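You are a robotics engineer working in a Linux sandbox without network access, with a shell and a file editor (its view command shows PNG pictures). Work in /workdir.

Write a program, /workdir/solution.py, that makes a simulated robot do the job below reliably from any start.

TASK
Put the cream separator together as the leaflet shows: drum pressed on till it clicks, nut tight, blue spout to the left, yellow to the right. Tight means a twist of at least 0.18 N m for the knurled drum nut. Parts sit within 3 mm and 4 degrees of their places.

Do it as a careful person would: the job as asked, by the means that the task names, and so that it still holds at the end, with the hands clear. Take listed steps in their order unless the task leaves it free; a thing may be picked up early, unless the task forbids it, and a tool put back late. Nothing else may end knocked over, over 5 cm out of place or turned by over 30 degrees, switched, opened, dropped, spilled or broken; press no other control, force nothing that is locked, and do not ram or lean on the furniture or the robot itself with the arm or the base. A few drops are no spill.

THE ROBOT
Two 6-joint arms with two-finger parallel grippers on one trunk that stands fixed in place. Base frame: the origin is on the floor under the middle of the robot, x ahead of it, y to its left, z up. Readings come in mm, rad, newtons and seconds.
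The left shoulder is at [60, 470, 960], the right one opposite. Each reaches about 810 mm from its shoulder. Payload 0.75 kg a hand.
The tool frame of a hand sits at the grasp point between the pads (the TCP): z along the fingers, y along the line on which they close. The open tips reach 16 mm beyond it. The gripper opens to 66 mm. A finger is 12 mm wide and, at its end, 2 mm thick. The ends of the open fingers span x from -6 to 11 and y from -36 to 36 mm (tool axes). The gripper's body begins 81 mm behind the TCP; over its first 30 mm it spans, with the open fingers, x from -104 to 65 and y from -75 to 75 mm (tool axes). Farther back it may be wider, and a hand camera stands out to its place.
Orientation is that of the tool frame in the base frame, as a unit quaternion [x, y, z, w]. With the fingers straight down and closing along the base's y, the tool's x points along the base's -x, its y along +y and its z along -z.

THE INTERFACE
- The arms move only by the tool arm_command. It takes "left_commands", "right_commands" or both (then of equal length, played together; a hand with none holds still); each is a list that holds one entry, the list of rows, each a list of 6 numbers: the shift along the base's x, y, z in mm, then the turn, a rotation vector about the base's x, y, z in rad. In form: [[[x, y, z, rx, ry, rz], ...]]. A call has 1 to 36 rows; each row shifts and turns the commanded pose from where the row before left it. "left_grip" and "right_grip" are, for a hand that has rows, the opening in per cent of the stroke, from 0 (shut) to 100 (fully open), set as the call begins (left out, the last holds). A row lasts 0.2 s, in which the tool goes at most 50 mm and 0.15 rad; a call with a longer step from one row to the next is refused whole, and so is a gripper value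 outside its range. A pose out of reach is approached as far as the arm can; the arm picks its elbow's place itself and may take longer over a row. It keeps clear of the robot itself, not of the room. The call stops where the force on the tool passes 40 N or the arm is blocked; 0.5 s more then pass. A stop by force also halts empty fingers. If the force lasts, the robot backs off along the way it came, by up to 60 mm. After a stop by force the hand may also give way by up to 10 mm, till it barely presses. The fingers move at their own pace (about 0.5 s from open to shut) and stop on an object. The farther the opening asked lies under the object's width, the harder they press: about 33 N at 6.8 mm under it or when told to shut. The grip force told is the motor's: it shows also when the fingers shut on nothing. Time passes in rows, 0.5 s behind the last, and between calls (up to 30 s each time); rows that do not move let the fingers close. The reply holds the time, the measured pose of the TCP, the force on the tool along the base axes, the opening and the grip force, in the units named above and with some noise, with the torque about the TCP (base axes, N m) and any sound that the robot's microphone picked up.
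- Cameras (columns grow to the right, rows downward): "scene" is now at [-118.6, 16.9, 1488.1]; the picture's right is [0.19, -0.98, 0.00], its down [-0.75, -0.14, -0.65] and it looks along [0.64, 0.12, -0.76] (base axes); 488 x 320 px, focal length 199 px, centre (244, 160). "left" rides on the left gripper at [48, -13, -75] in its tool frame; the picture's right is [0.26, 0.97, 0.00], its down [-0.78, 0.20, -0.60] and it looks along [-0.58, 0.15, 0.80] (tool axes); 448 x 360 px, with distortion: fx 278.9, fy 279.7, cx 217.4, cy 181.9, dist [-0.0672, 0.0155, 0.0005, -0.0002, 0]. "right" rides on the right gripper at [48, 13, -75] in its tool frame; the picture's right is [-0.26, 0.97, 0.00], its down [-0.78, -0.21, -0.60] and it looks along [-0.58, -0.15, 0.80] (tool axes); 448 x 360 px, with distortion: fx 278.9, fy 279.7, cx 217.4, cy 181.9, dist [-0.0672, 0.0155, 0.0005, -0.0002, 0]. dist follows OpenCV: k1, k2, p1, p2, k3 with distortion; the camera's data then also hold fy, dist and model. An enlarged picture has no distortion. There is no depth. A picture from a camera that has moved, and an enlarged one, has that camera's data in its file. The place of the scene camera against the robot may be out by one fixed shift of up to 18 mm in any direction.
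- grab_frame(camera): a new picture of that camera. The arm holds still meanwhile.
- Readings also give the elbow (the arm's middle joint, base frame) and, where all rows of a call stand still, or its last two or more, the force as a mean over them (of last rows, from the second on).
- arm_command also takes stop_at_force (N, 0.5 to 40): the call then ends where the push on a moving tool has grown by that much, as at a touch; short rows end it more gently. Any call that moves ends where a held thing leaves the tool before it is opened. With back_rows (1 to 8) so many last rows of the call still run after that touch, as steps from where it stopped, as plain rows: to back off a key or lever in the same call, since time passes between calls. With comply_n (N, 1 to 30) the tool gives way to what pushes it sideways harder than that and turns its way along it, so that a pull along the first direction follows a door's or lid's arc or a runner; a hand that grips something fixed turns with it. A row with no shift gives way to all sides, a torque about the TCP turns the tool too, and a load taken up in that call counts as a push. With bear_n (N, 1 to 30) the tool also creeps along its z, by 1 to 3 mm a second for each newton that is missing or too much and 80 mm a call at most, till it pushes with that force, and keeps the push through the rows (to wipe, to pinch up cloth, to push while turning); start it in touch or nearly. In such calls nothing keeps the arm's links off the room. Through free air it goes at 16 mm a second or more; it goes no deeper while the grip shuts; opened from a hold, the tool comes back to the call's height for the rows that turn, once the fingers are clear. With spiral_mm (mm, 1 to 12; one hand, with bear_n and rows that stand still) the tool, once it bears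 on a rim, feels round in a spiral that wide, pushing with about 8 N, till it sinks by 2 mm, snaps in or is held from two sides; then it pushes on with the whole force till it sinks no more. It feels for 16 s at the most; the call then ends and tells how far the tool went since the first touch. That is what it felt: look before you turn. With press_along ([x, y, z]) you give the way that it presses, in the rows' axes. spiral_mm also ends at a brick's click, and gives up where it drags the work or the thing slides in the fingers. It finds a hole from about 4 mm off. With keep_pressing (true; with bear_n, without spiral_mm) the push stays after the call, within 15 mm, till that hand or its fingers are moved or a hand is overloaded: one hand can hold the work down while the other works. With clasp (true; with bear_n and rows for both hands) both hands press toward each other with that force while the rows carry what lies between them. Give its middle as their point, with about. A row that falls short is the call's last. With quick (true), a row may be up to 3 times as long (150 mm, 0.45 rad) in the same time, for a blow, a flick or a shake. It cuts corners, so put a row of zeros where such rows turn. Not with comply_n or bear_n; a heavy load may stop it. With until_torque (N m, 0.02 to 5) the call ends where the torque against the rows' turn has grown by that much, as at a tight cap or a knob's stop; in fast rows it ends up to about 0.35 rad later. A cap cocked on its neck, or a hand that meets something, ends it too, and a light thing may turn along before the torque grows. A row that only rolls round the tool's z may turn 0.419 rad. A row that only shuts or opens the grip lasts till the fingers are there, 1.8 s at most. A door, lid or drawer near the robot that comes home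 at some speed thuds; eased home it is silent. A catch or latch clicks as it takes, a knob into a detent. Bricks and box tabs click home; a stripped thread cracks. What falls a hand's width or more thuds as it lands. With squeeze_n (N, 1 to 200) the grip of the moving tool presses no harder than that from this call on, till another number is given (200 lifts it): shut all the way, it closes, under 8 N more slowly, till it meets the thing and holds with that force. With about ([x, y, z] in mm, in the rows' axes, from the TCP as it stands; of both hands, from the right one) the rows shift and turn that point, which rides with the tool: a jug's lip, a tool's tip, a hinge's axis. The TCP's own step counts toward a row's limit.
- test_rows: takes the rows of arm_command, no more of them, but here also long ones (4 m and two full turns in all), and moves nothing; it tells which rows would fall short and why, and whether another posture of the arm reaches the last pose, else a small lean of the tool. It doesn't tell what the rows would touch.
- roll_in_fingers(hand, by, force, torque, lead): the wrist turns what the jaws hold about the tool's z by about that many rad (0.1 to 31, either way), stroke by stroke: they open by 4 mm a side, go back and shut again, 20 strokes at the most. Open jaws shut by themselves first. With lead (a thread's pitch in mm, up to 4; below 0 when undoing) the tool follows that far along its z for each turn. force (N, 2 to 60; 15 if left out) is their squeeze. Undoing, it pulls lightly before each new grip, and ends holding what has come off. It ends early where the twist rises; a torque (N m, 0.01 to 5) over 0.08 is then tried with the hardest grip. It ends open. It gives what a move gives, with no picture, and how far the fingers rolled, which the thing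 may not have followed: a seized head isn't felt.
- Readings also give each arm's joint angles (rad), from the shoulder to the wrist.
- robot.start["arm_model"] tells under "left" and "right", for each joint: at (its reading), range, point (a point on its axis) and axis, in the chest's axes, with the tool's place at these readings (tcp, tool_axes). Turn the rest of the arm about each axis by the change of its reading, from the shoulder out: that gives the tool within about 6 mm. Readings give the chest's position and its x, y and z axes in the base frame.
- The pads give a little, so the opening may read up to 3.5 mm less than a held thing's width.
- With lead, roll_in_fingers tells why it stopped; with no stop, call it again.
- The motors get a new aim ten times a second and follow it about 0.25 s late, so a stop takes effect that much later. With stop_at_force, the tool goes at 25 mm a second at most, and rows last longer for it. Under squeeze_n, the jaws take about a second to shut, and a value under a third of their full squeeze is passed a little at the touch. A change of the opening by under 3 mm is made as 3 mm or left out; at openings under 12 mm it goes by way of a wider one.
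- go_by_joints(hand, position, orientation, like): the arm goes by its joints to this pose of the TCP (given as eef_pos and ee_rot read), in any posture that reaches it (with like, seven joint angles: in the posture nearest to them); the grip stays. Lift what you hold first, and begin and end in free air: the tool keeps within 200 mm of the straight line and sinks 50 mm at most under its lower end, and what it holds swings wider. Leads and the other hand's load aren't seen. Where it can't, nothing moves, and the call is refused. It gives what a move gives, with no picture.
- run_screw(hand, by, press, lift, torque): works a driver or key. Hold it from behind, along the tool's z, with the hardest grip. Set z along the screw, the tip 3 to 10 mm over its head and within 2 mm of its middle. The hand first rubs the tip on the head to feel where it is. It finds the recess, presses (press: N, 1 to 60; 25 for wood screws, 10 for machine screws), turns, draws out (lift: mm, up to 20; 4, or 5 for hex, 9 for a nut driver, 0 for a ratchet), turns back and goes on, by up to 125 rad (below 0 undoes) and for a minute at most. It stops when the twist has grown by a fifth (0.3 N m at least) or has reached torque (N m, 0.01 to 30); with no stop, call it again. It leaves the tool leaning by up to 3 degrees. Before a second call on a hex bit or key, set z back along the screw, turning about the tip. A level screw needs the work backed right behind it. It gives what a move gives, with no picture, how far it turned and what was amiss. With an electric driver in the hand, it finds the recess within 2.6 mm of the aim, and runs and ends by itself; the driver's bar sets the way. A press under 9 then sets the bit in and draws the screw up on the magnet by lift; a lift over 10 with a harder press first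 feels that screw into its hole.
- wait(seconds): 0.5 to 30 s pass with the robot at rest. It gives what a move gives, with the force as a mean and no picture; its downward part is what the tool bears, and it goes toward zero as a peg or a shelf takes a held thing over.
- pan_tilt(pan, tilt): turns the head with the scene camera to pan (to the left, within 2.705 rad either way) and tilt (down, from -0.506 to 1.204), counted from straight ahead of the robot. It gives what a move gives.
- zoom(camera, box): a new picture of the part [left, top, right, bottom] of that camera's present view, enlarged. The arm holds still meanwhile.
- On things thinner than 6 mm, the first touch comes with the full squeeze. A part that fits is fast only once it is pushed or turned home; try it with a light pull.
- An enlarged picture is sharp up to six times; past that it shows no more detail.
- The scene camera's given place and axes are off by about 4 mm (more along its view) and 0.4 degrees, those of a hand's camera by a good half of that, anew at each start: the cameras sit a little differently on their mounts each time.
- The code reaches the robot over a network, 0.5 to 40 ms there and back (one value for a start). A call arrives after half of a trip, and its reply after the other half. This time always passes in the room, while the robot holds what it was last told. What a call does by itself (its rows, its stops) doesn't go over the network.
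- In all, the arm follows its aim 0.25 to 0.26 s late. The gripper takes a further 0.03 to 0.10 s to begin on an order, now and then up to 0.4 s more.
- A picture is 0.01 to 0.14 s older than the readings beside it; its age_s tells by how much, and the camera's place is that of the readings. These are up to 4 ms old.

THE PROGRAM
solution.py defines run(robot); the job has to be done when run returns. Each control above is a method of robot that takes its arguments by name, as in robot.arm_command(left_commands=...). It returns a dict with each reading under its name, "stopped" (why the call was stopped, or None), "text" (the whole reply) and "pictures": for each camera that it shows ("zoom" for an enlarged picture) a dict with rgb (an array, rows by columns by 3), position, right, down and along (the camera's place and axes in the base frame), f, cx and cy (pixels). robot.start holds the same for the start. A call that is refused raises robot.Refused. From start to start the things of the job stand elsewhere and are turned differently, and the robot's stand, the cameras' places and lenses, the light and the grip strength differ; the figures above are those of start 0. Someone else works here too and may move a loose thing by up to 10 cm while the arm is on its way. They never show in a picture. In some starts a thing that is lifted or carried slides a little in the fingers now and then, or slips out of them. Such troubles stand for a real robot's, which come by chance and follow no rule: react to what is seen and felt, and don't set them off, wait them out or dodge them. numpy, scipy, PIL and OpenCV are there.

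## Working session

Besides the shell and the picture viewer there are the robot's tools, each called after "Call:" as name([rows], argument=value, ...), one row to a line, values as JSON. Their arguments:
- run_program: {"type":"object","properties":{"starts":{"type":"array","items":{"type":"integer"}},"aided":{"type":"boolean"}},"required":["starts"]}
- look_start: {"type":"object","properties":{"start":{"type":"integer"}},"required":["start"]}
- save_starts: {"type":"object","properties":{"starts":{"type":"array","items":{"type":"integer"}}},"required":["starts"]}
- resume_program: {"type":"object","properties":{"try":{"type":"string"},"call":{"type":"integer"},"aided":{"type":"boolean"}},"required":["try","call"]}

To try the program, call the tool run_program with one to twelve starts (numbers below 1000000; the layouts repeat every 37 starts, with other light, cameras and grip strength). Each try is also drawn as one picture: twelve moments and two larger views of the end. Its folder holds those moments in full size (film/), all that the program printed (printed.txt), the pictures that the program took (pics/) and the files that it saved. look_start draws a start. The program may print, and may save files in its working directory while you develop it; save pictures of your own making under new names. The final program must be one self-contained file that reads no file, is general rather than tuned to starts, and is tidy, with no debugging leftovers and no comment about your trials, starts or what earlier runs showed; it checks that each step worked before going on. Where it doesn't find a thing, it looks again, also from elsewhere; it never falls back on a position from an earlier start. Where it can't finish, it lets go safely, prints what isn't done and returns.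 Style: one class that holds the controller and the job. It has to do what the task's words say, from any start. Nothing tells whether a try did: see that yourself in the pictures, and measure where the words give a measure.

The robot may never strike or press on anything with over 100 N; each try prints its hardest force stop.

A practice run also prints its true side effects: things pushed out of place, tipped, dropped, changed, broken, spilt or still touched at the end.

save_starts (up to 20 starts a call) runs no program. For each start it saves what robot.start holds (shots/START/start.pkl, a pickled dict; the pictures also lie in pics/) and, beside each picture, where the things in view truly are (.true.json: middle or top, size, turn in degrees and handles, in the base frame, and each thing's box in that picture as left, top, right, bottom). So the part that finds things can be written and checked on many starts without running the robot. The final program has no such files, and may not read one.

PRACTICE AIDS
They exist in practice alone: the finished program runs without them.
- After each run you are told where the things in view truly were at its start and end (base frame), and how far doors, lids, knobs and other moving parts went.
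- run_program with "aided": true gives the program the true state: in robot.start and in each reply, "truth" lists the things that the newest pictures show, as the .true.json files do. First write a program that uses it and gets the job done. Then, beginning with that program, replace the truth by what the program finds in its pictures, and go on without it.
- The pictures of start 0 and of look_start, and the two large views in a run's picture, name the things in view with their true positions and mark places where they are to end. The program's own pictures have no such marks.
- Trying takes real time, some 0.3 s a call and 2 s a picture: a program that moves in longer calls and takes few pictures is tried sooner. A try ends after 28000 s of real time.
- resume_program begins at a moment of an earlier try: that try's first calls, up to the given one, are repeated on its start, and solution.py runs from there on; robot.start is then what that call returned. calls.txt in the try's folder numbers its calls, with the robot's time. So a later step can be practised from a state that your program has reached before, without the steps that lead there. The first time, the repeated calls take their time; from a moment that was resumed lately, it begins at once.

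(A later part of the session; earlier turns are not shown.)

```bash
cd /workdir; cat src/e_state.py src/f_fit.py src/g_find.py
```

```text
class Assembler:
    """The controller and the job."""

    def __init__(self, robot):
        self.robot = robot
        self.random = np.random.default_rng(0)
        keys = ["scene", *itertools.product(SIDE, ARM_ERRORS), *SHAPES]
        self.slot = {key: slice(6 * i, 6 * i + 6) for i, key in enumerate(keys)}
        self.state = np.zeros(6 * len(keys))
        self.cov = np.diag(np.r_[SCENE_ERROR, np.tile(np.ravel(list(ARM_ERRORS.values())), 2),
                                 np.zeros(6 * len(SHAPES))] ** 2)
        self.anchor = {}        # part -> (frame that its error counts in, its pose in that frame)
        self.held = {}          # part -> hand
        self.seated = []        # parts that ride with the motor
        self.facing = 0.0       # how far the separator's left and right are turned from the robot's
        self.handled = set()    # parts that may have fallen over
        self.move = None        # the move during which a hand grips something
        self.clicks = 0
        self.read(robot.start)
        self.looked_from = dict(self.q)
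        self.plain = {}         # camera -> (a plain picture, the camera's place on what carries it)
        for hand in SIDE:
            pic = picture(hand, robot.start["pictures"][hand])
            self.plain[hand] = pic, inv(self.reading[hand]) @ pic.given
        self.aim = {hand: self.command_for(hand, self.q[hand]) for hand in SIDE}
        self.trim = {hand: np.zeros(6) for hand in SIDE}
        self.opening = {hand: self.now[hand + "_gripper_width"] for hand in SIDE}

    # ------------------------------------------------------------ what is believed

    def read(self, reply):
        self.now = reply
        self.clicks += any(sound in str(reply.get("heard")) for sound in ("snap", "click"))
        self.reading = {hand: frame(reply[hand + "_eef_pos"],
                                    Rotation.from_quat(reply[hand + "_ee_rot"]).as_rotvec()) for hand in SIDE}
        self.q = {hand: joint_angles(inv(frame(SHOULDERS[hand])) @ self.reading[hand]) for hand in SIDE}

    def error(self, key, state=None):
        return (self.state if state is None else state)[self.slot[key]]

    def links(self, hand, q=None, state=None):
        """The true poses of an arm's links at the given joint readings."""
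        base = frame(SHOULDERS[hand]) @ twist(self.error((hand, "base"), state))
        links = [base @ link for link in link_frames(
            (self.q[hand] if q is None else q) + self.error((hand, "joints"), state))]
        return links[:5] + [links[5] @ twist(self.error((hand, "slack"), state))]

    def tool(self, hand, state=None):
        return self.links(hand, state=state)[5]

    def solve(self, hand, tools):
        """The joint readings at which the tool truly has the given poses."""
        base = frame(SHOULDERS[hand]) @ twist(self.error((hand, "base")))
        q = joint_angles(inv(base) @ tools @ inv(twist(self.error((hand, "slack")))))
        q[..., 2] = np.where(q[..., 2] < ELBOW_BEND + 0.1, 0, q[..., 2])
        return q - self.error((hand, "joints"))

    def camera(self, pic, state=None):
        if pic.camera == "scene":
            return pic.given @ twist(self.error("scene", state))
        return (self.tool(pic.camera, state) @ inv(self.reading[pic.camera]) @ pic.given
                @ twist(self.error((pic.camera, "mount"), state)))

    def pose(self, name, state=None):
        pivot, rest = self.anchor[name]
        carrier = (self.tool(self.held[name], state) if name in self.held
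                   else self.pose("motor", state) if name in self.seated else np.eye(4))
        return carrier @ pivot @ twist(self.error(name, state)) @ rest

    def assume(self, name, pose, spread, hand=None):
        """Begins a new belief about a part: resting, or riding with a hand (spread in tool axes)."""
        self.forget(name)
        if hand:
            self.held[name] = hand
            self.anchor[name] = np.eye(4), inv(self.tool(hand)) @ pose
        else:
            pivot = frame(moved(pose, SHAPES[name][0].centre))
            self.anchor[name] = pivot, inv(pivot) @ pose
        self.cov[self.slot[name], self.slot[name]] = np.diag(np.square(spread))

    def count_as_seated(self, name, pose=None):
        pose = inv(self.pose("motor")) @ (self.pose(name) if pose is None else pose)
        if name in WIDE:
            pose = frame((*pose[:2, 3], SEATS[name]), (0, 0, yaw(pose)))
        self.assume(name, pose, RESTING)
        self.seated.append(name)

    def covered(self, name):
        """Whether another part has been set on this one."""
        return any(GUIDES.get(other) == name for other in self.seated)

    def forget(self, name):
        self.seated = [other for other in self.seated if other != name]
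        self.held.pop(name, None)
        self.anchor.pop(name, None)
        self.state[self.slot[name]] = self.cov[self.slot[name]] = self.cov[:, self.slot[name]] = 0

    def arm_bodies(self, hand, q=None, width=None):
        """The bodies of an arm with their poses, the two fingers first."""
        links = self.links(hand, q)
        half = (self.now[hand + "_gripper_width"] if width is None else width) / 2
        fingers = [(FINGER, links[5] @ np.diag([1, side, 1, 1]) @ frame((0, half, 0))) for side in (1, -1)]
        return (fingers + [(body, links[5]) for body in PALM + [CAMERA_CASE[hand]]]
                + [(ARM_LINK, links[1]), (ARM_LINK, links[2])])

    def obstacles(self, pic, state=None):
        """Everything that may hide something from a picture's camera."""
        found = [entry for name in self.anchor if name != "board"
                 for entry in as_obstacles(SHAPES[name], self.pose(name, state))]
        for hand in SIDE:
            shift = np.eye(4) if state is None else self.tool(hand, state) @ inv(self.tool(hand))
            bodies = self.arm_bodies(hand)[:2 if hand == pic.camera else None]
            found += [(body, inv(shift @ pose), 2.5 if body is FINGER else 5.0) for body, pose in bodies]
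        return found

    # ------------------------------------------------------------ fitting shapes to pictures

    def sensitivity(self, pose_of, keys, state):
        """How a pose shifts and turns in the room with each entry of the state."""
        rates, back = np.zeros((6, len(state))), inv(pose_of(state))
        for key in keys:
            for i in range(self.slot[key].start, self.slot[key].stop):
                change = pose_of(state + 1e-6 * (np.arange(len(state)) == i)) @ back - np.eye(4)
                rates[:, i] = change[(0, 1, 2, 2, 0, 1), (3, 3, 3, 1, 2, 0)] / 1e-6
        return rates

    def views(self, pics, names, state):
        """One record for each body in each picture: its visible outline and what moves it there."""
        def arm(hand):
            return [(hand, kind) for kind in ARM_ERRORS] if hand in SIDE else []

        found, part_rates = [], {}
        for pic in pics:
            camera, obstacles = self.camera(pic, state), self.obstacles(pic, state)
            camera_rates = self.sensitivity(lambda s: self.camera(pic, s), arm(pic.camera) or ["scene"], state)
            for name, body in ((name, body) for name in names for body in SHAPES[name]):
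                pose = self.pose(name, state)
                points, tangents = visible_outline(pic, camera, [body], pose, obstacles)
                if len(points) < 8:
                    continue
                if name not in part_rates:
                    keys = [name] + arm(self.held.get(name)) + ["motor"] * (name in self.seated)
                    part_rates[name] = self.sensitivity(lambda s: self.pose(name, s), keys, state)
                scale = pic.focal[0] / np.median(norm(moved(pose, points) - camera[:3, 3], axis=1))
                found.append(Record(pic=pic, name=name, body=body, points=points, tangents=tangents, scale=scale,
                                    rates=part_rates[name] - camera_rates, quality=0.0))
        return found

    def traced(self, view, state):
        """A view's pixels and normals, and the pixels' rates with the part's shift and turn."""
        pose = self.pose(view.name, state)
        points = moved(pose, view.points)
        pixels, normals, rates = trace(view.pic, self.camera(view.pic, state), points,
                                       view.tangents @ pose[:3, :3].T)
        return pixels, normals, np.concatenate([rates, np.cross(points[:, None], rates)], -1)

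    def search(self, views, state):
        """Samples the state within its uncertainty for the one whose outlines lie best on edges."""
        values, vectors = np.linalg.eigh(self.cov)
        root = vectors * np.sqrt(values.clip(0))
        every, parts = 1 + sum(len(view.points) for view in views) // 300, []
        for view in views:
            pixels, normals, rates = (array[::every] for array in self.traced(view, state))
            parts.append((view.pic, pixels, normals, rates @ (view.rates @ root)))
        across = np.vstack([(normals[..., None] * rates).sum(1) for _, _, normals, rates in parts])
        _, sway, ways = np.linalg.svd(across / np.sqrt(len(across)), full_matrices=False)
        if sway[0] < 1.5:
            return state
        ways, sway = ways[sway > 0.4][:10], sway[sway > 0.4][:10]
        blur = 2 ** int(np.clip(np.log2(sway[0] / 2.5), 1, 3))
        trials = self.random.normal(size=(int(np.clip(300 * np.prod(np.maximum(sway / blur, 1)), 600, 12000)),
                                          len(sway))) * 1.2
        while True:
            trials = trials.astype(np.float32)
            score = sum(agreement(pic, (rates @ ways.T).astype(np.float32) @ trials.T
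                                  + pixels[..., None].astype(np.float32), normals, max(blur, 1.2))
                        for pic, pixels, normals, rates in parts) / len(across) - 0.004 * (trials ** 2).sum(1)
            best = trials[np.argsort(-score)[:25]]
            if blur < 1:
                return state + root @ ways.T @ best[0]
            spread = np.minimum(0.6 * blur / sway, 0.6)
            trials = np.vstack([best] + [best + spread * self.random.normal(size=best.shape) for _ in range(30)])
            blur /= 1.7

    def refine(self, views, state):
        """Pulls the outlines on to the nearest edges; gives the new state and what was learnt."""
        size = len(state)
        for reach in (3.5, 2.5, 2.0):
            rows = []
            for view in views:
                pixels, normals, rates = self.traced(view, state)
                coarse = max(1.0, 0.4 * view.scale)
                gaps, clear = nearest_edges(view.pic, pixels, normals, reach * coarse)
                rows.append((view, (normals[..., None] * rates).sum(1), gaps, clear, coarse))
            start = state
            for _ in range(3):
                information, pull = np.zeros((size, size)), np.zeros(size)
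                for view, rates, gaps, clear, coarse in rows:
                    rest = (gaps - rates @ (view.rates @ (state - start))) / coarse
                    view.quality = np.mean((clear > 0) * np.exp(-rest ** 2))
                    weights = (clear / (1 + (rest / (0.3 * reach)) ** 2) ** 2 * min(1, 30 / len(gaps))
                               / (0.3 ** 2 + (0.2 * view.scale) ** 2))
                    own = rates.T @ (rates * weights[:, None])
                    information += view.rates.T @ own @ view.rates
                    pull += view.rates.T @ (rates.T @ (weights * gaps) + own @ (view.rates @ (start - self.state)))
                state = self.state + np.linalg.solve(np.eye(size) + self.cov @ information, self.cov @ pull)
        return state, information

    def fit(self, pics, names):
        """Updates the belief from the parts that match their pictures; gives all the views."""
        views = self.views(pics, names, self.state)
        if not views:
            return views
        state = self.search(views, self.state)
        if state is not self.state:
            views = self.views(pics, names, state)
        state, information = self.refine(views, state)
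        good = [view for view in views if view.quality > MATCHED]
        if good:
            if len(good) < len(views):
                state, information = self.refine(good, state)
            cov = np.linalg.solve(np.eye(len(state)) + self.cov @ information, self.cov)
            self.state, self.cov = state, (cov + cov.T) / 2
        return views

    # ------------------------------------------------------------ finding things

    def ground(self, points, doubt=0.0):
        """The height of the board or the table under the points; within a doubt of the edge, the table's."""
        if "board" not in self.anchor:
            return np.full(points.shape[:-1], TABLE + BOARD_THICKNESS)
        on_board = (abs(points[..., :2] - self.pose("board")[:2, 3]) < BOARD_HALF - doubt).all(-1)
        return TABLE + BOARD_THICKNESS * on_board

    def resting(self, name, spot, attitude):
        """The pose of a part with its middle over a spot, lowered on to the ground."""
        pose = frame((*(spot[:2] - moved(attitude, SHAPES[name][0].centre)[:2]), 0)) @ attitude
        points = moved(pose, SPARSE[name])
        return raised(pose, self.ground(spot) - moved(pose, SKINS[name])[:, 2].min()
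                      if np.ptp(self.ground(points)) == 0 else (self.ground(points) - points[:, 2]).max())

    def sunk(self, name, state=None):
        """How deep a part would reach into the ground where it is believed to be."""
        points = moved(self.pose(name, state), DENSE[name])
        return (self.ground(points, 2.5) - points[:, 2]).max()

    def colour(self, pic, name, state):
        camera = self.camera(pic, state)
        points = moved(self.pose(name, state), DENSE[name][:600])
        points = points + unit(camera[:3, 3] - points)
        points = points[in_picture(pic, moved(inv(camera), points))]
        points = points[unhidden(points, camera[:3, 3], self.obstacles(pic, state))]
        if len(points) < 5:
            return None
        columns, rows = project(pic, moved(inv(camera), points)).round().astype(int).T
        red, green, blue = np.log(pic.rgb[rows, columns].mean(0) + 1)
        return np.array([(red + green + blue) / 3, red - blue, green - (red + blue) / 2])

    def colour_match(self, pic, name, state):
        colour, board = (self.colour(pic, key, state) if key in self.anchor else None for key in (name, "board"))
        if colour is None or board is None:
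            return 1.0
        return 1 / (1 + norm((colour - board - COLOURS[name]) / (0.7, 0.45, 0.18)) ** 4)

    def unexplained(self, pic):
        """The picture without the edges of the things that are known already."""
        to_camera, covered = inv(self.camera(pic)), np.zeros(pic.field.shape, np.uint8)
        bodies = [(body, self.pose(name)) for name in self.anchor if name != "board" for body in SHAPES[name]]
        for hand in SIDE:
            bodies += self.arm_bodies(hand)[:2 if hand == pic.camera else None]
        for body, pose in bodies:
            points = moved(to_camera @ pose, body.skin[::len(body.skin) // 1500 + 1])
            points = points[(points[:, 2] > 25) & (abs(points[:, :2]).max(1) < 1.3 * points[:, 2])]
            if len(points):
                cv2.fillConvexPoly(covered, cv2.convexHull(project(pic, points).round().astype(np.int32)), 1)
        field = pic.field * (cv2.dilate(covered, np.ones((5, 5))) == 0)
        return Record(**{**vars(pic), "field": field, "blurred": {}})

    def proposals(self, pic, name, attitudes, low, high):
        """The likeliest resting poses of a part within a rectangle, best first."""
        pic, camera, found = self.unexplained(pic), self.camera(pic), []
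        bodies = SHAPES[name][:1] if name in SPOUTS else SHAPES[name]
        counts = np.ceil((high - low) / 160).astype(int)
        cell = (high - low) / counts
        offsets = np.stack(np.meshgrid(*(np.arange(-c / 2, c / 2, 4) for c in cell), [0]), -1).reshape(-1, 3)
        for index, attitude in itertools.product(np.ndindex(*counts), attitudes):
            spot = np.r_[low + (np.array(index) + 0.5) * cell, 0]
            pose = frame(spot - moved(attitude, bodies[0].centre)) @ attitude
            pose = raised(pose, self.ground(spot) - moved(pose, SPARSE[name])[:, 2].min())
            points, tangents = visible_outline(pic, camera, bodies, pose, as_obstacles(bodies, pose), 7)
            if len(points) < 8:
                continue
            points = moved(pose, points)
            normals = trace(pic, camera, points, tangents @ pose[:3, :3].T)[1]
            shifts = offsets + np.outer(self.ground(spot + offsets) - self.ground(spot), UP)
            local = (moved(inv(camera), points).astype(np.float32)[:, None]
                     + (shifts @ camera[:3, :3]).astype(np.float32))
            scores = agreement(pic, project(pic, local).transpose(0, 2, 1), normals, 2.5) / (len(points) + 10)
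            for _ in range(2):
                best = scores.argmax()
                found.append((scores[best], spot + offsets[best], attitude))
                scores[norm(offsets - offsets[best], axis=1) < 25] = -1
        chosen = []
        for _, spot, attitude in sorted(found, key=lambda entry: -entry[0]):
            if len(chosen) < 10 and all(norm(spot - other) > 15 or abs(attitude - turned).max() > 0.5
                                        for other, turned in chosen):
                chosen.append((spot, attitude))
        return chosen

    def spout_turn(self, pics, name, pose):
        """The turn of a spout about its axis that lays its tube where the pictures show one."""
        def score(turn):
            trial, total, count = pose @ turn, 0.0, 10
            for pic, camera in zip(pics, cameras):
                points, tangents = visible_outline(pic, camera, SHAPES[name][1:], trial,
                                                   as_obstacles(SHAPES[name], trial), 3)
                pixels, normals, _ = trace(pic, camera, moved(trial, points), tangents @ trial[:3, :3].T)
                total, count = total + agreement(pic, pixels[..., None], normals, 2.5)[0], count + len(points)
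            return total / count

        cameras = [self.camera(pic) for pic in pics]
        return max(about(2, np.radians(np.arange(0, 360, 2))), key=score)

    def guesses(self, pic, name, spot, attitude):
        """Poses near a proposal with their spreads: on the board, on the table, and across the board's edge."""
        pose = self.resting(name, spot, attitude)
        spin = 0.0 if name in ROUND and abs(attitude[2, 2]) > 0.99 else 0.1
        if name in SPOUTS:
            pose = pose @ self.spout_turn([pic], name, pose)
        if abs(attitude[2, 2]) < 0.99 and name in SEATS:
            return [(pose, (5, 5, 4, 0.15, 0.15, 0.1))]
        level = raised(pose, self.ground(spot) - moved(pose, SKINS[name])[:, 2].min())
        flat = (5, 5, 0.3, 0.003, 0.003, spin)
        if name not in SEATS:
            return [(level, flat)]
        heights = moved(attitude, SKINS[name])[:, 2]
        foot = norm(SKINS[name][heights < heights.min() + 1, :2], axis=1).max()
        ray, found = moved(level, SHAPES[name][0].centre) - self.camera(pic)[:3, 3], []
        for floor in (TABLE, TABLE + BOARD_THICKNESS):
            shift = ray / ray[2] * (floor - self.ground(spot))
            away = (spot + shift - self.pose("board")[:3, 3])[:2]
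            beyond = abs(away) - BOARD_HALF
            if beyond.max() > foot - 3 if floor == TABLE else beyond.max() < 3:
                found.append((frame(shift) @ level, flat))
        if -10 < beyond.max() < foot + 10 and foot > BOARD_THICKNESS:
            outward = np.r_[np.sign(away) * (beyond == beyond.max()), 0]
            slope = np.arctan(BOARD_THICKNESS / (foot + max(beyond.max(), 0)))
            tipped = frame(turn=slope * np.cross(UP, outward)) @ frame(turn=untwist(pose)[3:])
            found.append((self.resting(name, spot, tipped), (5, 5, 2, 0.08, 0.08, spin)))
        return found

    def find(self, name, pics, ways, low, high):
        """Searches a rectangle for a part in groups of attitudes; the first picture proposes, all judge."""
        self.forget(name)
        best, most = None, 0.0
        for spot, attitude in [entry for way in ways for entry in self.proposals(pics[0], name, way, low, high)]:
            for pose, spread in self.guesses(pics[0], name, spot, attitude):
                self.assume(name, pose, spread)
                views = self.views(pics, [name], self.state)
                if views:
                    state = self.search(views, self.state)
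                    views = self.views(pics, [name], state)
                if views:
                    state, _ = self.refine(views, state)
                    count = sum(len(view.points) for view in views)
                    quality = (sum(view.quality * len(view.points) for view in views) / count
                               * self.colour_match(pics[0], name, state))
                    evidence = (quality - 0.35) * np.sqrt(count)
                    if quality > 0.45 and evidence > max(most, 1.0) and self.sunk(name, state) < 6.5:
                        best, most = (self.pose(name, state), spread), evidence
                self.forget(name)
        if best:
            self.assume(name, best[0], np.array(best[1]) * 0.6)
            self.fit(pics, [name])
            pivot, rest = self.anchor[name]
            ray = self.camera(pics[0])[:3, 3] - pivot[:3, 3]
            self.anchor[name] = frame(ray / ray[2] * max(self.sunk(name) - 0.5, 0)) @ pivot, rest
        return most
```

```bash
cd /workdir; cat src/h_motion.py src/i_plan.py
```

```text
    # ------------------------------------------------------------ moving

    def command_for(self, hand, q, sense=0.0, push=0.0):
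        """The pose to command so that the soft joints, moving in a sense, rest at q and push down."""
        links = link_frames(q)
        weight, effort = weight_torques(links), joint_torques(links, links[5][:3, 3], -push * UP)
        play = JOINT_PLAY + (0, 0.001 * abs(weight[1]), 0, 0, 0, 0)
        sense = np.clip(sense + effort / 0.1, -1, 1)
        return frame(SHOULDERS[hand]) @ link_frames(q + JOINT_GIVE * (effort - weight) + play * sense)[5]

    def send(self, hand, poses, **options):
        """Plays commanded poses as rows; tells whether they all ran."""
        rows = []
        for pose in poses:
            step = np.r_[(pose - self.aim[hand])[:3, 3], untwist(pose @ inv(self.aim[hand]))[3:]]
            count = int(max(norm(step[:3]) / 48, norm(step[3:]) / 0.145)) + 1
            rows += [(step / count).tolist()] * count
            self.aim[hand] = pose
        for first in range(0, len(rows), 36):
            self.read(self.robot.arm_command(**{hand + "_commands": [rows[first:first + 36]]}, **options))
            if self.now["stopped"] or "out of reach" in self.now["text"]:
                for halted in SIDE if self.now["stopped"] else [hand]:
                    self.aim[halted], self.trim[halted] = self.command_for(halted, self.q[halted]), np.zeros(6)
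                return False
        return True

    def drive(self, hand, path, speed=30.0, push=0.0, learn=True, **options):
        """Follows joint angles from where the arm is, at so many mm a row, easing in and out."""
        fine = [self.q[hand]]
        for q in path:
            fine += list(np.linspace(fine[-1], q, int(abs(q - fine[-1]).max() / 0.05) + 2)[1:])
        tools = [link_frames(q)[5] for q in fine]
        steps = np.array([untwist(inv(a) @ b) for a, b in zip(tools, tools[1:])])
        way = np.r_[0, np.cumsum(np.maximum(norm(steps[:, :3], axis=1) / speed, norm(steps[:, 3:], axis=1) / 0.11))]
        count = int(way[-1]) + (3 if way[-1] > 1.5 else 2)
        pace = np.minimum(np.minimum(np.arange(count), np.arange(count)[::-1]) + 1, 3)
        marks = np.cumsum(pace) / pace.sum() * way[-1]
        poses, last, sense = [], fine[0], np.zeros(6)
        for q in np.stack([np.interp(marks, way, column) for column in np.transpose(fine)], 1):
            sense = np.clip(sense + (q - last) / (0.001, 0.001, 0.002, 0.003, 0.003, 0.004), -1, 1)
            poses.append(self.command_for(hand, q + self.trim[hand], sense, push))
            last = q
        done = self.send(hand, poses, **options)
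        if done and learn:
            self.trim[hand] += 0.3 * np.clip(fine[-1] - self.q[hand], -0.012, 0.012)
        return done

    def grip(self, hand, opening, **options):
        self.opening[hand] = opening
        self.send(hand, [self.aim[hand]] * 3, **{hand + "_grip": min(100 * opening / STROKE, 100)}, **options)
        return self.now[hand + "_gripper_width"]

    def line(self, hand, start, end):
        """Joint angles along a straight move of the tool, or None if it leaves the joints' ranges."""
        step = untwist(inv(start) @ end)
        shares = np.linspace(0, 1, int(norm(step[:3]) / 8 + norm(step[3:]) / 0.1) + 2)[1:]
        path = self.solve(hand, np.array([start @ twist(share * step) for share in shares]))
        return list(path) if within_range(path, 0.08).all() else None

    def slide(self, hand, tool, speed=12.0, **options):
        """Moves the tool straight to a pose."""
        path = self.line(hand, self.tool(hand), tool)
        return path is not None and self.drive(hand, path, speed, **options)

    def settle(self, hand, tool, sideways=0.8, upright=2.0):
        """Corrects until the tool is at a pose, within so many mm; tells whether it got near."""
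        def miss():
            now = self.tool(hand)
            return norm(np.r_[(now - tool)[:3, 3] / (sideways, sideways, upright), untwist(inv(tool) @ now)[3:] / 0.02])

        for tolerance in (1, 1, 1, 1.2, 1.4, 1.7):
            if miss() < tolerance or not self.slide(hand, tool):
                break
        return miss() < 3

    # ------------------------------------------------------------ keeping clear

    def terrain(self, hand=None, without=None, extra=()):
        """Height maps of all that stands in a hand's way, with a narrow and a wide margin."""
        spots = MAP_CORNER + MAP_CELL * (np.indices(MAP_SHAPE).transpose(1, 2, 0) + 0.5)
        heights = np.where(spots[..., 0] < TRUNK_FRONT, TRUNK_TOP, self.ground(spots)).astype(np.float32)
        clouds = [moved(self.pose(name), SKINS[name]) for name in self.anchor
                  if name not in (without, "board") and self.held.get(name, "") != hand]
        if hand:
            clouds += [moved(pose, body.skin) + shift for body, pose in self.arm_bodies(OTHER[hand])
                       for shift in ((8, 8, 8), (8, -8, 8), (-8, 8, 8), (-8, -8, 8))]
        points = np.vstack(clouds + list(extra))
        np.maximum.at(heights, map_cells(points), points[:, 2].astype(np.float32))
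        return Record(narrow=cv2.dilate(heights, np.ones((3, 3))) + 1.0,
                      wide=cv2.dilate(heights, cv2.getStructuringElement(cv2.MORPH_ELLIPSE, (15, 15))) + 12.0)

    def hand_points(self, hand, width):
        """Points on a hand in tool axes, with the part that it holds."""
        finger = FINGER.skin + (0, width / 2, 0)
        palm = [body.skin + 3 * unit(body.skin - body.centre) for body in PALM + [CAMERA_CASE[hand]]]
        return np.vstack([finger, finger * (1, -1, 1)] + palm)

    def clearance(self, hand, q, points, heights):
        """How far the given points of the tool and the forearm stay above a height map."""
        links = self.links(hand, q)
        points = np.vstack([moved(links[5], points), moved(links[2], ARM_LINK.skin)])
        return (points[:, 2] - heights[map_cells(points)]).min()

    def route(self, hand, goal, opening):
        """A clear path to the joint angles: straight, or by way of raised ends."""
        if abs(goal - self.q[hand]).max() < 0.02:
            return [goal]
        terrain = self.terrain(hand)
        points = np.vstack([self.hand_points(hand, opening)] + [
            moved(inv(self.tool(hand)) @ self.pose(name), SPARSE[name]) for name in self.held
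            if self.held[name] == hand])

        def exits(q):
            tool = self.links(hand, q)[5]
            homeward = unit(np.r_[SHOULDERS[hand][:2] - tool[:2, 3], 0])
            floor = min(0, self.clearance(hand, q, points, terrain.narrow)) - 0.5
            for rise, back in EXITS:
                for aside in (0, 25, -25, 70, -70):
                    path = self.line(hand, tool, frame(rise * UP + back * homeward + aside * np.cross(UP, homeward))
                                     @ tool)
                    if (path is not None and self.clearance(hand, path[-1], points, terrain.wide) > 0
                            and all(self.clearance(hand, p, points, terrain.narrow) > floor for p in path)):
                        yield rise + back + 4 * abs(aside), path
                        break

        def free(a, b):
            return all(self.clearance(hand, q, points, terrain.wide) > 0
                       for q in np.linspace(a, b, int((abs(b - a) @ (60, 50, 35, 20, 20, 12))) + 2))

        pairs = sorted(itertools.product(exits(self.q[hand]), exits(goal)), key=lambda pair: pair[0][0] + pair[1][0])
        for detour in ([], [PARKED[hand] * (0, 1, 1, 1, 1, 1) + (goal[0], 0, 0, 0, 0, 0)], [PARKED[hand]]):
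            for (_, out), (_, back) in pairs:
                stops = [out[-1], *detour, back[-1]]
                if all(free(a, b) for a, b in zip(stops, stops[1:])):
                    return out + detour + back[::-1] + [goal]
        return None

    def travel(self, hand, goal, opening=None):
        """Takes a hand to the joint angles through free air; an empty one changes its opening there."""
        width = self.now[hand + "_gripper_width"]
        path = self.route(hand, goal, width if opening is None else opening)
        if path is None:
            return False
        if opening is not None and abs(opening - width) > 2:
            self.grip(hand, opening)
        return self.drive(hand, path)

    def park(self, hand):
        return abs(self.q[hand] - PARKED[hand]).max() < 0.1 or self.travel(hand, PARKED[hand])

    def park_both(self):
        for hand in SIDE:
            self.park(hand)

    # ------------------------------------------------------------ planning

    def seat(self, name):
        """A part's place: on the axis of the part which takes it or, if it has play, halfway to the motor's."""
        guide = GUIDES[name] if GUIDES.get(name) in self.seated else "motor"
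        middle = (self.pose(guide if name in TIGHT_FITS else "motor") + self.pose(guide))[:2, 3] / 2
        return frame((*middle, self.pose("motor")[2, 3] + SEATS[name]), (0, 0, HEADINGS.get(name, 0) + self.facing))

    def rest(self, name):
        """Where a part comes to rest when it is set on: the nut stays at the top of its thread."""
        return raised(self.seat(name), THREAD * (name == "nut"))

    def goals(self, name):
        """The poses in which a part may be set on the separator, with what speaks against each."""
        seat = self.rest(name)
        if name == "stopper":
            return [(seat @ turn, 0 if i % 18 == 0 else 12) for i, turn in enumerate(TURNS)]
        return [(seat, 0), (raised(seat, FLOAT_DROP), 5)] if name == "float" else [(seat, 0)]

    def stages(self, name, terrain):
        """Poses on free parts of the board where a part can be put down to be taken anew."""
        attitudes = TURNS[:1] if name in ROUND else TURNS[::3]
        if name == "stopper":
            attitudes = [*TURNS[:18:2], *(attitudes @ LYING[0])]
        elif lean(self.pose(name)) > 0.8:
            attitudes = [*attitudes, *(TURNS[::3] @ frame(turn=untwist(self.pose(name))[3:]))]
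        board, found = self.pose("board")[:3, 3], []
        for x, y in itertools.product(np.arange(-140, 70, 25), np.arange(-330, 331, 30)):
            for attitude in attitudes:
                shift = board + (x, y, -moved(attitude, DENSE[name])[:, 2].min())
                points = moved(attitude, SPARSE[name][:400]) + shift
                foot = points[points[:, 2] < board[2] + 3]
                if ((abs(foot - board)[:, :2] < BOARD_HALF + (15 if name in WIDE else -8)).all()
                        and terrain.wide[map_cells(points)].max() < board[2] + 13):
                    found.append(frame(shift) @ attitude)
        found.sort(key=lambda pose: pose[0, 3] + 0.4 * abs(pose[1, 3]))
        toppled = name == "stopper" and lean(self.pose(name)) > 0.8
        return [(found[i], 8.0 if toppled and lean(found[i]) < 0.8 else 4.0)
                for i in self.random.permutation(min(len(found), 800))[:150]]

    @staticmethod
    def hover_height(name, pose, terrain):
        """How far a part has to rise from a pose to be free of what is under it or reaches through it."""
        points = moved(pose, np.vstack([SPARSE[name], SHAPES[name][0].centre]))
        return max(terrain.narrow[map_cells(points)].max() - points[:, 2].min(), 5) + 9

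    def way_in(self, hand, tool, kind, terrain, part):
        """The pose from which the open hand can come straight to a grip on a part's points, if there is one."""
        points = self.hand_points(hand, kind.opening)
        there = moved(tool, points)
        if (there[:, 2] < terrain.narrow[map_cells(there)]).any() or touches(hand, tool, kind.opening, part):
            return None
        for upward in (0, 0.6, 3):
            away = unit(upward * UP - tool[:3, 2])
            path = self.line(hand, tool, frame(45 * away) @ tool)
            if (path is not None and within_range(path[-1])
                    and all(self.clearance(hand, q, points, terrain.narrow) > 0 for q in path)
                    and not any(touches(hand, frame(way * away) @ tool, kind.opening, part) for way in range(9, 46, 9))):
                return frame(45 * away) @ tool
        return None

    def terminal(self, name, pose, cost, terrain, picking=False):
        """A pose of a part at one end of a move, with what speaks against each hand, kind of grip and turn there."""
        kinds = grips_of(name, self.covered(name))
        tools = pose @ np.array([kind.ready if picking else kind.tools for kind in kinds])
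        rises = (0, 0 if self.covered(name) else self.hover_height(name, pose, terrain))
        costs = np.array([sum(strain(self.solve(hand, raised(tools, rise))) for rise in rises) for hand in SIDE])
        costs += np.array([[np.inf if kind.slewed and pose[2, 2] < 0.9 else kind.cost] for kind in kinds])
        return Record(pose=pose, tools=tools, terrain=terrain, tried=set(),
                      costs=np.where(tools[..., 2, 2] > -0.05, np.inf, costs / 2 + cost))

    def plan(self, name, limit, before=(), after=(), whim=0.0):
        """A part's next move: straight to the separator if that costs under a limit, else the cheapest way.

        Points that are to be kept clear of may be given for the time before it is taken, and after.
        A whim adds chance to the costs, so that a move which failed isn't tried in the same way again.
        """
        def pooled(ends):
            costs = np.min([end.costs for end in ends], 0)
            return costs.min(-1, keepdims=True) if name in ROUND else costs

        def leg(origin, ends):
            """The cheapest way from one end to any of some others: at both, the end and (hand, kind, turn)."""
            total = pooled([origin]) + pooled(ends)
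            hand, kind, turn = np.unravel_index(total.argmin(), total.shape)
            turns = slice(None) if name in ROUND else turn
            return [(end, (hand, kind, end.costs[hand, kind].argmin() if name in ROUND else turn))
                    for end in (origin, min(ends, key=lambda end: end.costs[hand, kind, turns].min()))]

        def clear(end, grip):
            if grip not in end.tried:
                end.tried.add(grip)
                if self.way_in(hands[grip[0]], end.tools[grip[1:]], kinds[grip[1]], end.terrain,
                               moved(end.pose, DENSE[name])) is None:
                    end.costs[grip] = np.inf
            return end.costs[grip] < np.inf

        hands, kinds = list(SIDE), grips_of(name, self.covered(name))
        later = self.terrain(without=name, extra=after)
        start = self.terminal(name, self.pose(name), 0, self.terrain(without=name, extra=before), True)
        start.costs += whim * self.random.random(start.costs.shape[:2] + (1,))
        goals, stages = [self.terminal(name, *goal, later) for goal in self.goals(name)], None
        for _ in range(4000):
            here, onward = pooled([start]), pooled(goals)
            cost, via = (here + onward).min() if limit else np.inf, None
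            if cost > limit and stages is None:
                stages = [self.terminal(name, *stage, later) for stage in self.stages(name, later)]
            for stage in stages or []:
                there = pooled([stage])
                total = (here + there).min() + (there + onward).min()
                if total < cost:
                    cost, via = total, stage
            if cost == np.inf:
                return None
            steps = leg(start, goals) if via is None else leg(start, [via]) + leg(via, goals)
            if all(clear(*step) for step in steps):
                (_, (hand, kind, turn)), (end, (_, _, end_turn)) = steps[:2]
                hold = kinds[kind].tools[turn]
                return Record(name=name, hand=hands[hand], kind=kinds[kind], start=start.pose, hold=hold,
                              tool=kinds[kind].ready[turn], final=via is None, cost=cost,
                              watched=via is None or name == "stopper",
                              goal=end.tools[kind, end_turn] @ inv(hold))
        return None
```

```bash
cd /workdir; cat src/j_look.py
```

```text
    # ------------------------------------------------------------ looking

    def snap(self, camera, box=None):
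        if box is None:
            return self.robot.grab_frame(camera=camera)["pictures"][camera]
        return self.robot.zoom(camera=camera, box=[int(edge) for edge in box])["pictures"]["zoom"]

    def lens(self, camera):
        """A camera's plain picture from before, moved to where the camera is now."""
        pic, mount = self.plain[camera]
        return Record(**{**vars(pic), "given": self.reading.get(camera, np.eye(4)) @ mount})

    def focus(self, camera, points):
        """A picture that is enlarged as far as the given points allow."""
        lens = self.lens(camera)
        pixels = project(lens, moved(inv(self.camera(lens)), points))
        low, high = pixels.min(0), pixels.max(0)
        share = max(((high - low + 24) / lens.size).max(), 1 / 6 if camera == "scene" else 1 / 3)
        if share > 0.8:
            return picture(camera, self.snap(camera))
        half = np.round(lens.size * share / 2)
        middle = np.clip(np.round((low + high) / 2), half, lens.size - half)
        return picture(camera, self.snap(camera, [*(middle - half), *(middle + half)]))

    def overview(self):
        """The whole work place from the head, put together from six enlarged pictures."""
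        width, height = self.lens("scene").size // 4
        tiles = [[self.snap("scene", (left, top, left + width, top + height))
                  for left in width // 2 + width * np.arange(3)] for top in (height - 10, 2 * height - 10)]
        return picture("scene", {**tiles[0][0], "rgb": np.vstack([np.hstack([tile["rgb"] for tile in row])
                                                                  for row in tiles])})

    def loosen(self, key, spread):
        self.cov[self.slot[key], self.slot[key]] += np.diag(np.square(spread))

    def loosen_turn(self, name, point, spread):
        """Allows for a part having turned about the upright through one of its points."""
        pose = twist(self.error(name)) @ self.anchor[name][1]
        way = spread * np.r_[np.cross(moved(pose, point), pose[:3, 2]), pose[:3, 2]]
        self.cov[self.slot[name], self.slot[name]] += np.outer(way, way)

    def age(self):
        """Lets go of what was known about an arm's error in a posture that it has left."""
        for hand in SIDE:
            change, slot = norm(self.q[hand] - self.looked_from[hand]), self.slot[hand, "slack"]
            kept = np.exp(-change / 0.4)
            self.state[slot] *= kept
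            self.cov[slot] *= kept
            self.cov[:, slot] *= kept
            self.loosen((hand, "slack"), np.array(ARM_ERRORS["slack"]) * np.sqrt(1.02 - kept ** 2))
            self.loosen((hand, "joints"), np.full(6, 0.001 * np.sqrt(change)))
            self.looked_from[hand] = self.q[hand]

    def match(self, pics, name):
        """Fits all known things to the pictures; gives how well each body of one of them matches, if in view."""
        self.age()
        views, qualities = self.fit(pics, [key for key in self.anchor if key != "leaflet"]), []
        for body in SHAPES[name]:
            shares = [view.quality for view in views if view.body is body for _ in view.points]
            if len(shares) > 15:
                qualities.append(np.mean(shares))
        return qualities or [0.0]

    def look(self, name, cameras, *spreads, around=None, more=()):
        """Measures a part, allowing for wider and wider spreads until it matches well; gives how well, or 0."""
        points = moved(self.pose(name), SPARSE[name])
        points = points if around is None else np.vstack([points, around])
        pics = [self.focus(camera, points) for camera in cameras] + list(more)
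        self.age()
        state, cov, best = self.state, self.cov, None
        for spread in spreads:
            if best and name in SPOUTS and best.qualities[-1] < MATCHED < best.qualities[0]:
                self.anchor[name] = best.anchor[0], best.anchor[1] @ self.spout_turn(pics, name, self.pose(name))
            self.state, self.cov = state, cov.copy()
            self.loosen(name, spread)
            self.loosen_turn(name, np.zeros(3), 0.1 if best and name not in ROUND else 0.0)
            qualities = self.match(pics, name)
            merit = np.mean(qualities + qualities[:1])
            if best is None or merit > max(best.merit + 0.05, MATCHED):
                best = Record(qualities=qualities, merit=merit, state=self.state, cov=self.cov,
                              anchor=self.anchor[name])
            self.state, self.cov, self.anchor[name] = best.state, best.cov, best.anchor
            if min(best.qualities) > (WELL_MATCHED if spread is spreads[0] else MATCHED) and best.merit > WELL_MATCHED:
                break
        return best.qualities[0] if best.qualities[0] > MATCHED else 0.0

    def stack_pictures(self, cameras):
        """Pictures of the whole separator, whose parts may have been pushed sideways on each other."""
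        riders = [name for name in STACK if name in self.seated]
        self.loosen("motor", CREPT)
        for lowest, name in enumerate(riders):
            shear = SHEAR * (4 if GUIDES.get(name) in self.held else 1)
            self.loosen_turn(name, np.zeros(3), 0.0 if name in ROUND else shear / 60)
            for axis in (0, 1):
                rows = [self.slot[rider].start + axis for rider in riders[lowest:]]
                self.cov[np.ix_(rows, rows)] += shear ** 2
        points = np.vstack([moved(self.pose(name), SPARSE[name]) for name in ("motor", *riders)])
        return [self.focus(camera, points) for camera in cameras]

    def viewpoints(self, hand, target, distances, elevations):
        """Clear postures in which a hand's camera looks at a point, with their bearings and elevations."""
        heading = bearing(hand, frame(target))
        place, axis = map(np.array, CAMERA_MOUNT[hand])
        terrain, points, found = self.terrain(hand), self.hand_points(hand, STROKE)[::5], []
        for swing, elevation, distance in itertools.product(np.radians(np.arange(-60, 61, 15)), elevations, distances):
            tool = tool_pointing(heading + swing, PI / 2 - elevation - np.arctan2(-axis[0], axis[2]))
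            tool[:3, 3] = target - moved(tool, place + distance * unit(axis))
            q = self.solve(hand, tool)
            if strain(q) < 3 and self.clearance(hand, q, points, terrain.wide) > 15:
                found.append(Record(q=q, eye=moved(tool, place), distance=distance, swing=swing, elevation=elevation))
        return found

    def watch(self, hand, name):
        """Brings a hand to where its camera sees a part from the side, across the head's view."""
        points = moved(self.pose(name), SPARSE[name][:150])
        target, head = points.mean(0), self.camera(self.lens("scene"))[:3, 3]
        obstacles = [entry for entry in self.obstacles(self.lens(hand)) if entry[0] is not FINGER]
        foot = points[points[:, 2] < points[:, 2].min() + 20]

        def merit(view):
            seen = unhidden(foot + 3 * unit(view.eye - foot), view.eye, obstacles).mean()
            across = norm(np.cross(unit(view.eye - target), unit(head - target)))
            return 4 * min(seen, 0.4) + 2 * across - view.distance / 300 - 0.3 * strain(view.q)

        views = self.viewpoints(hand, target, (260, 320, 400), np.radians((15, 25, 35, 45)))
        return any(self.travel(hand, view.q, STROKE) for view in sorted(views, key=merit, reverse=True)[:3])

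    # ------------------------------------------------------------ taking stock

    def find_motor(self, pic):
        """Finds the motor, by which all other places are then reckoned."""
        prior = self.state.copy(), self.cov.copy()
        if not self.find("motor", [pic], [TURNS[:1]], np.array([380.0, -300]), np.array([720.0, 300])):
            return False
        motor, (self.state, self.cov) = frame((*self.pose("motor")[:2, 3], TABLE + BOARD_THICKNESS)), prior
        self.assume("motor", motor, np.zeros(6))
        self.assume("board", motor @ frame((-50, 0, 0)), (2, 2, 0, 0, 0, 0))
        self.assume("holder", motor @ frame((40, 145, 0)), (2, 2, 0, 0, 0, 0))
        self.match([pic], "motor")
        return True

    def find_loose(self, name, pics):
        """Searches the whole work place for a part in the ways that it can stand or lie."""
        middle = self.pose("board")[:2, 3]
        if name == "leaflet":
            return self.find(name, pics, [about(2, np.radians(np.arange(-24, 25, 3))) @ about(1, 0.53)],
                             middle + (220, -500), middle + (440, 200))
        ways = [TURNS[:1]]
        if name == "stopper":
            ways = [TURNS[:18:2]] + [TURNS[::2] @ lying for lying in LYING]
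        elif name in self.handled:
            ways += [TURNS[::2] @ about(0, tilt) for tilt in TIPPED.get(name, [])]
        return self.find(name, pics, ways, middle - (215, 530), middle + (310, 530))

    def search_for(self, name, overview):
        """Looks for a part with the hands' cameras, from one place after another."""
        middle = self.pose("board")[:3, 3]
        for spot, hand in itertools.product(((170, 0, 0), (0, 250, 0), (0, -250, 0), (-100, 0, 0)), SIDE):
            views = self.viewpoints(hand, middle + spot, (380, 460), np.radians((35, 45, 55)))
            view = min(views, key=lambda view: strain(view.q) - 2 * view.elevation, default=None)
            if view and self.travel(hand, view.q, STROKE):
                pic = picture(hand, self.snap(hand))
                self.match([pic], "motor")
                found = self.find_loose(name, [pic, overview])
                self.park(hand)
                if found:
                    return True
        return False

    def astray(self, overview):
        """The loose things whose places are unknown, or which the picture doesn't show there."""
        self.age()
        views = self.fit([overview], [name for name in self.anchor if name != "leaflet"])
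        return [name for name in ("motor", *BY_SIZE) if name not in self.seated and (
            name not in self.anchor or any(view.quality < 0.3 and len(view.points) > 20 for view in views
                                           if view.body is SHAPES[name][0]))]

    def take_stock(self):
        """Looks over the work place and finds anew whatever has been moved."""
        if not self.astray(self.overview()):
            return
        self.park_both()
        overview = self.overview()
        lost = self.astray(overview)
        if "motor" in lost:
            lost.remove("motor")
            self.loosen("motor", (50, 50, 0, 0, 0, 0))
            self.match([overview], "motor")
        for name in lost:
            self.forget(name)
        for name in [name for name in lost if not self.find_loose(name, [overview])]:
            self.search_for(name, overview)

    def calibrate(self, hand):
        """Learns an arm's errors from pictures of the things taken in different postures."""
        views = self.viewpoints(hand, self.pose("motor")[:3, 3] + 80 * UP, (340, 400), np.radians((30, 40, 50)))
        for swing, elevation in ((0, 0.87), (0.6, 0.52), (-0.6, 0.52)):
            view = min(views, default=None,
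                       key=lambda view: norm((view.swing - swing, view.elevation - elevation)) + view.distance / 1e3)
            if view and self.travel(hand, view.q + (0, 0, 0, 0, 0, 0.7 * swing), STROKE):
                self.match([picture(hand, self.snap(hand))], "motor")
        self.park(hand)

    def survey(self):
        """Finds the motor and the things around it, and learns the arms' errors."""
        for hand in SIDE:
            self.drive(hand, [PARKED[hand]])
        for pan, tilt in ((0.0, 0.87), (0.12, 0.8), (-0.12, 0.8)):
            self.read(self.robot.pan_tilt(pan=pan, tilt=tilt))
            pic = picture("scene", self.snap("scene"))
            self.plain["scene"] = pic, pic.given
            overview = self.overview()
            if self.find_motor(overview):
                break
        else:
            raise Stuck("the motor was not found")
        for name in ("leaflet", *BY_SIZE):
            self.find_loose(name, [overview])
        for hand in SIDE:
            self.calibrate(hand)

    def motor_heading(self):
        """How far the motor is turned from facing the robot, by the side edges of its dark label."""
        angles, heights = np.meshgrid(np.radians(np.arange(-55, 55.1, 0.25)), np.arange(36, 67, 2.0))
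        radii = np.interp(heights, *SHAPES["motor"][0].profile[2:6, ::-1].T)
        points = moved(self.pose("motor"), np.stack([-radii * np.cos(angles), -radii * np.sin(angles), heights], -1))
        pic = self.focus("scene", points[[0, -1]].reshape(-1, 3))
        pixels = project(pic, moved(inv(self.camera(pic)), points)).astype(np.float32)
        slope = np.gradient(np.median(cv2.remap(pic.tones[..., 0], pixels, None, cv2.INTER_LINEAR), 0))
        first, last = angles[0, slope.argmin()], angles[0, slope.argmax()]
        return (first + last) / 2 if abs(last - first - LABEL_WIDTH) < 0.06 else 0.0
```

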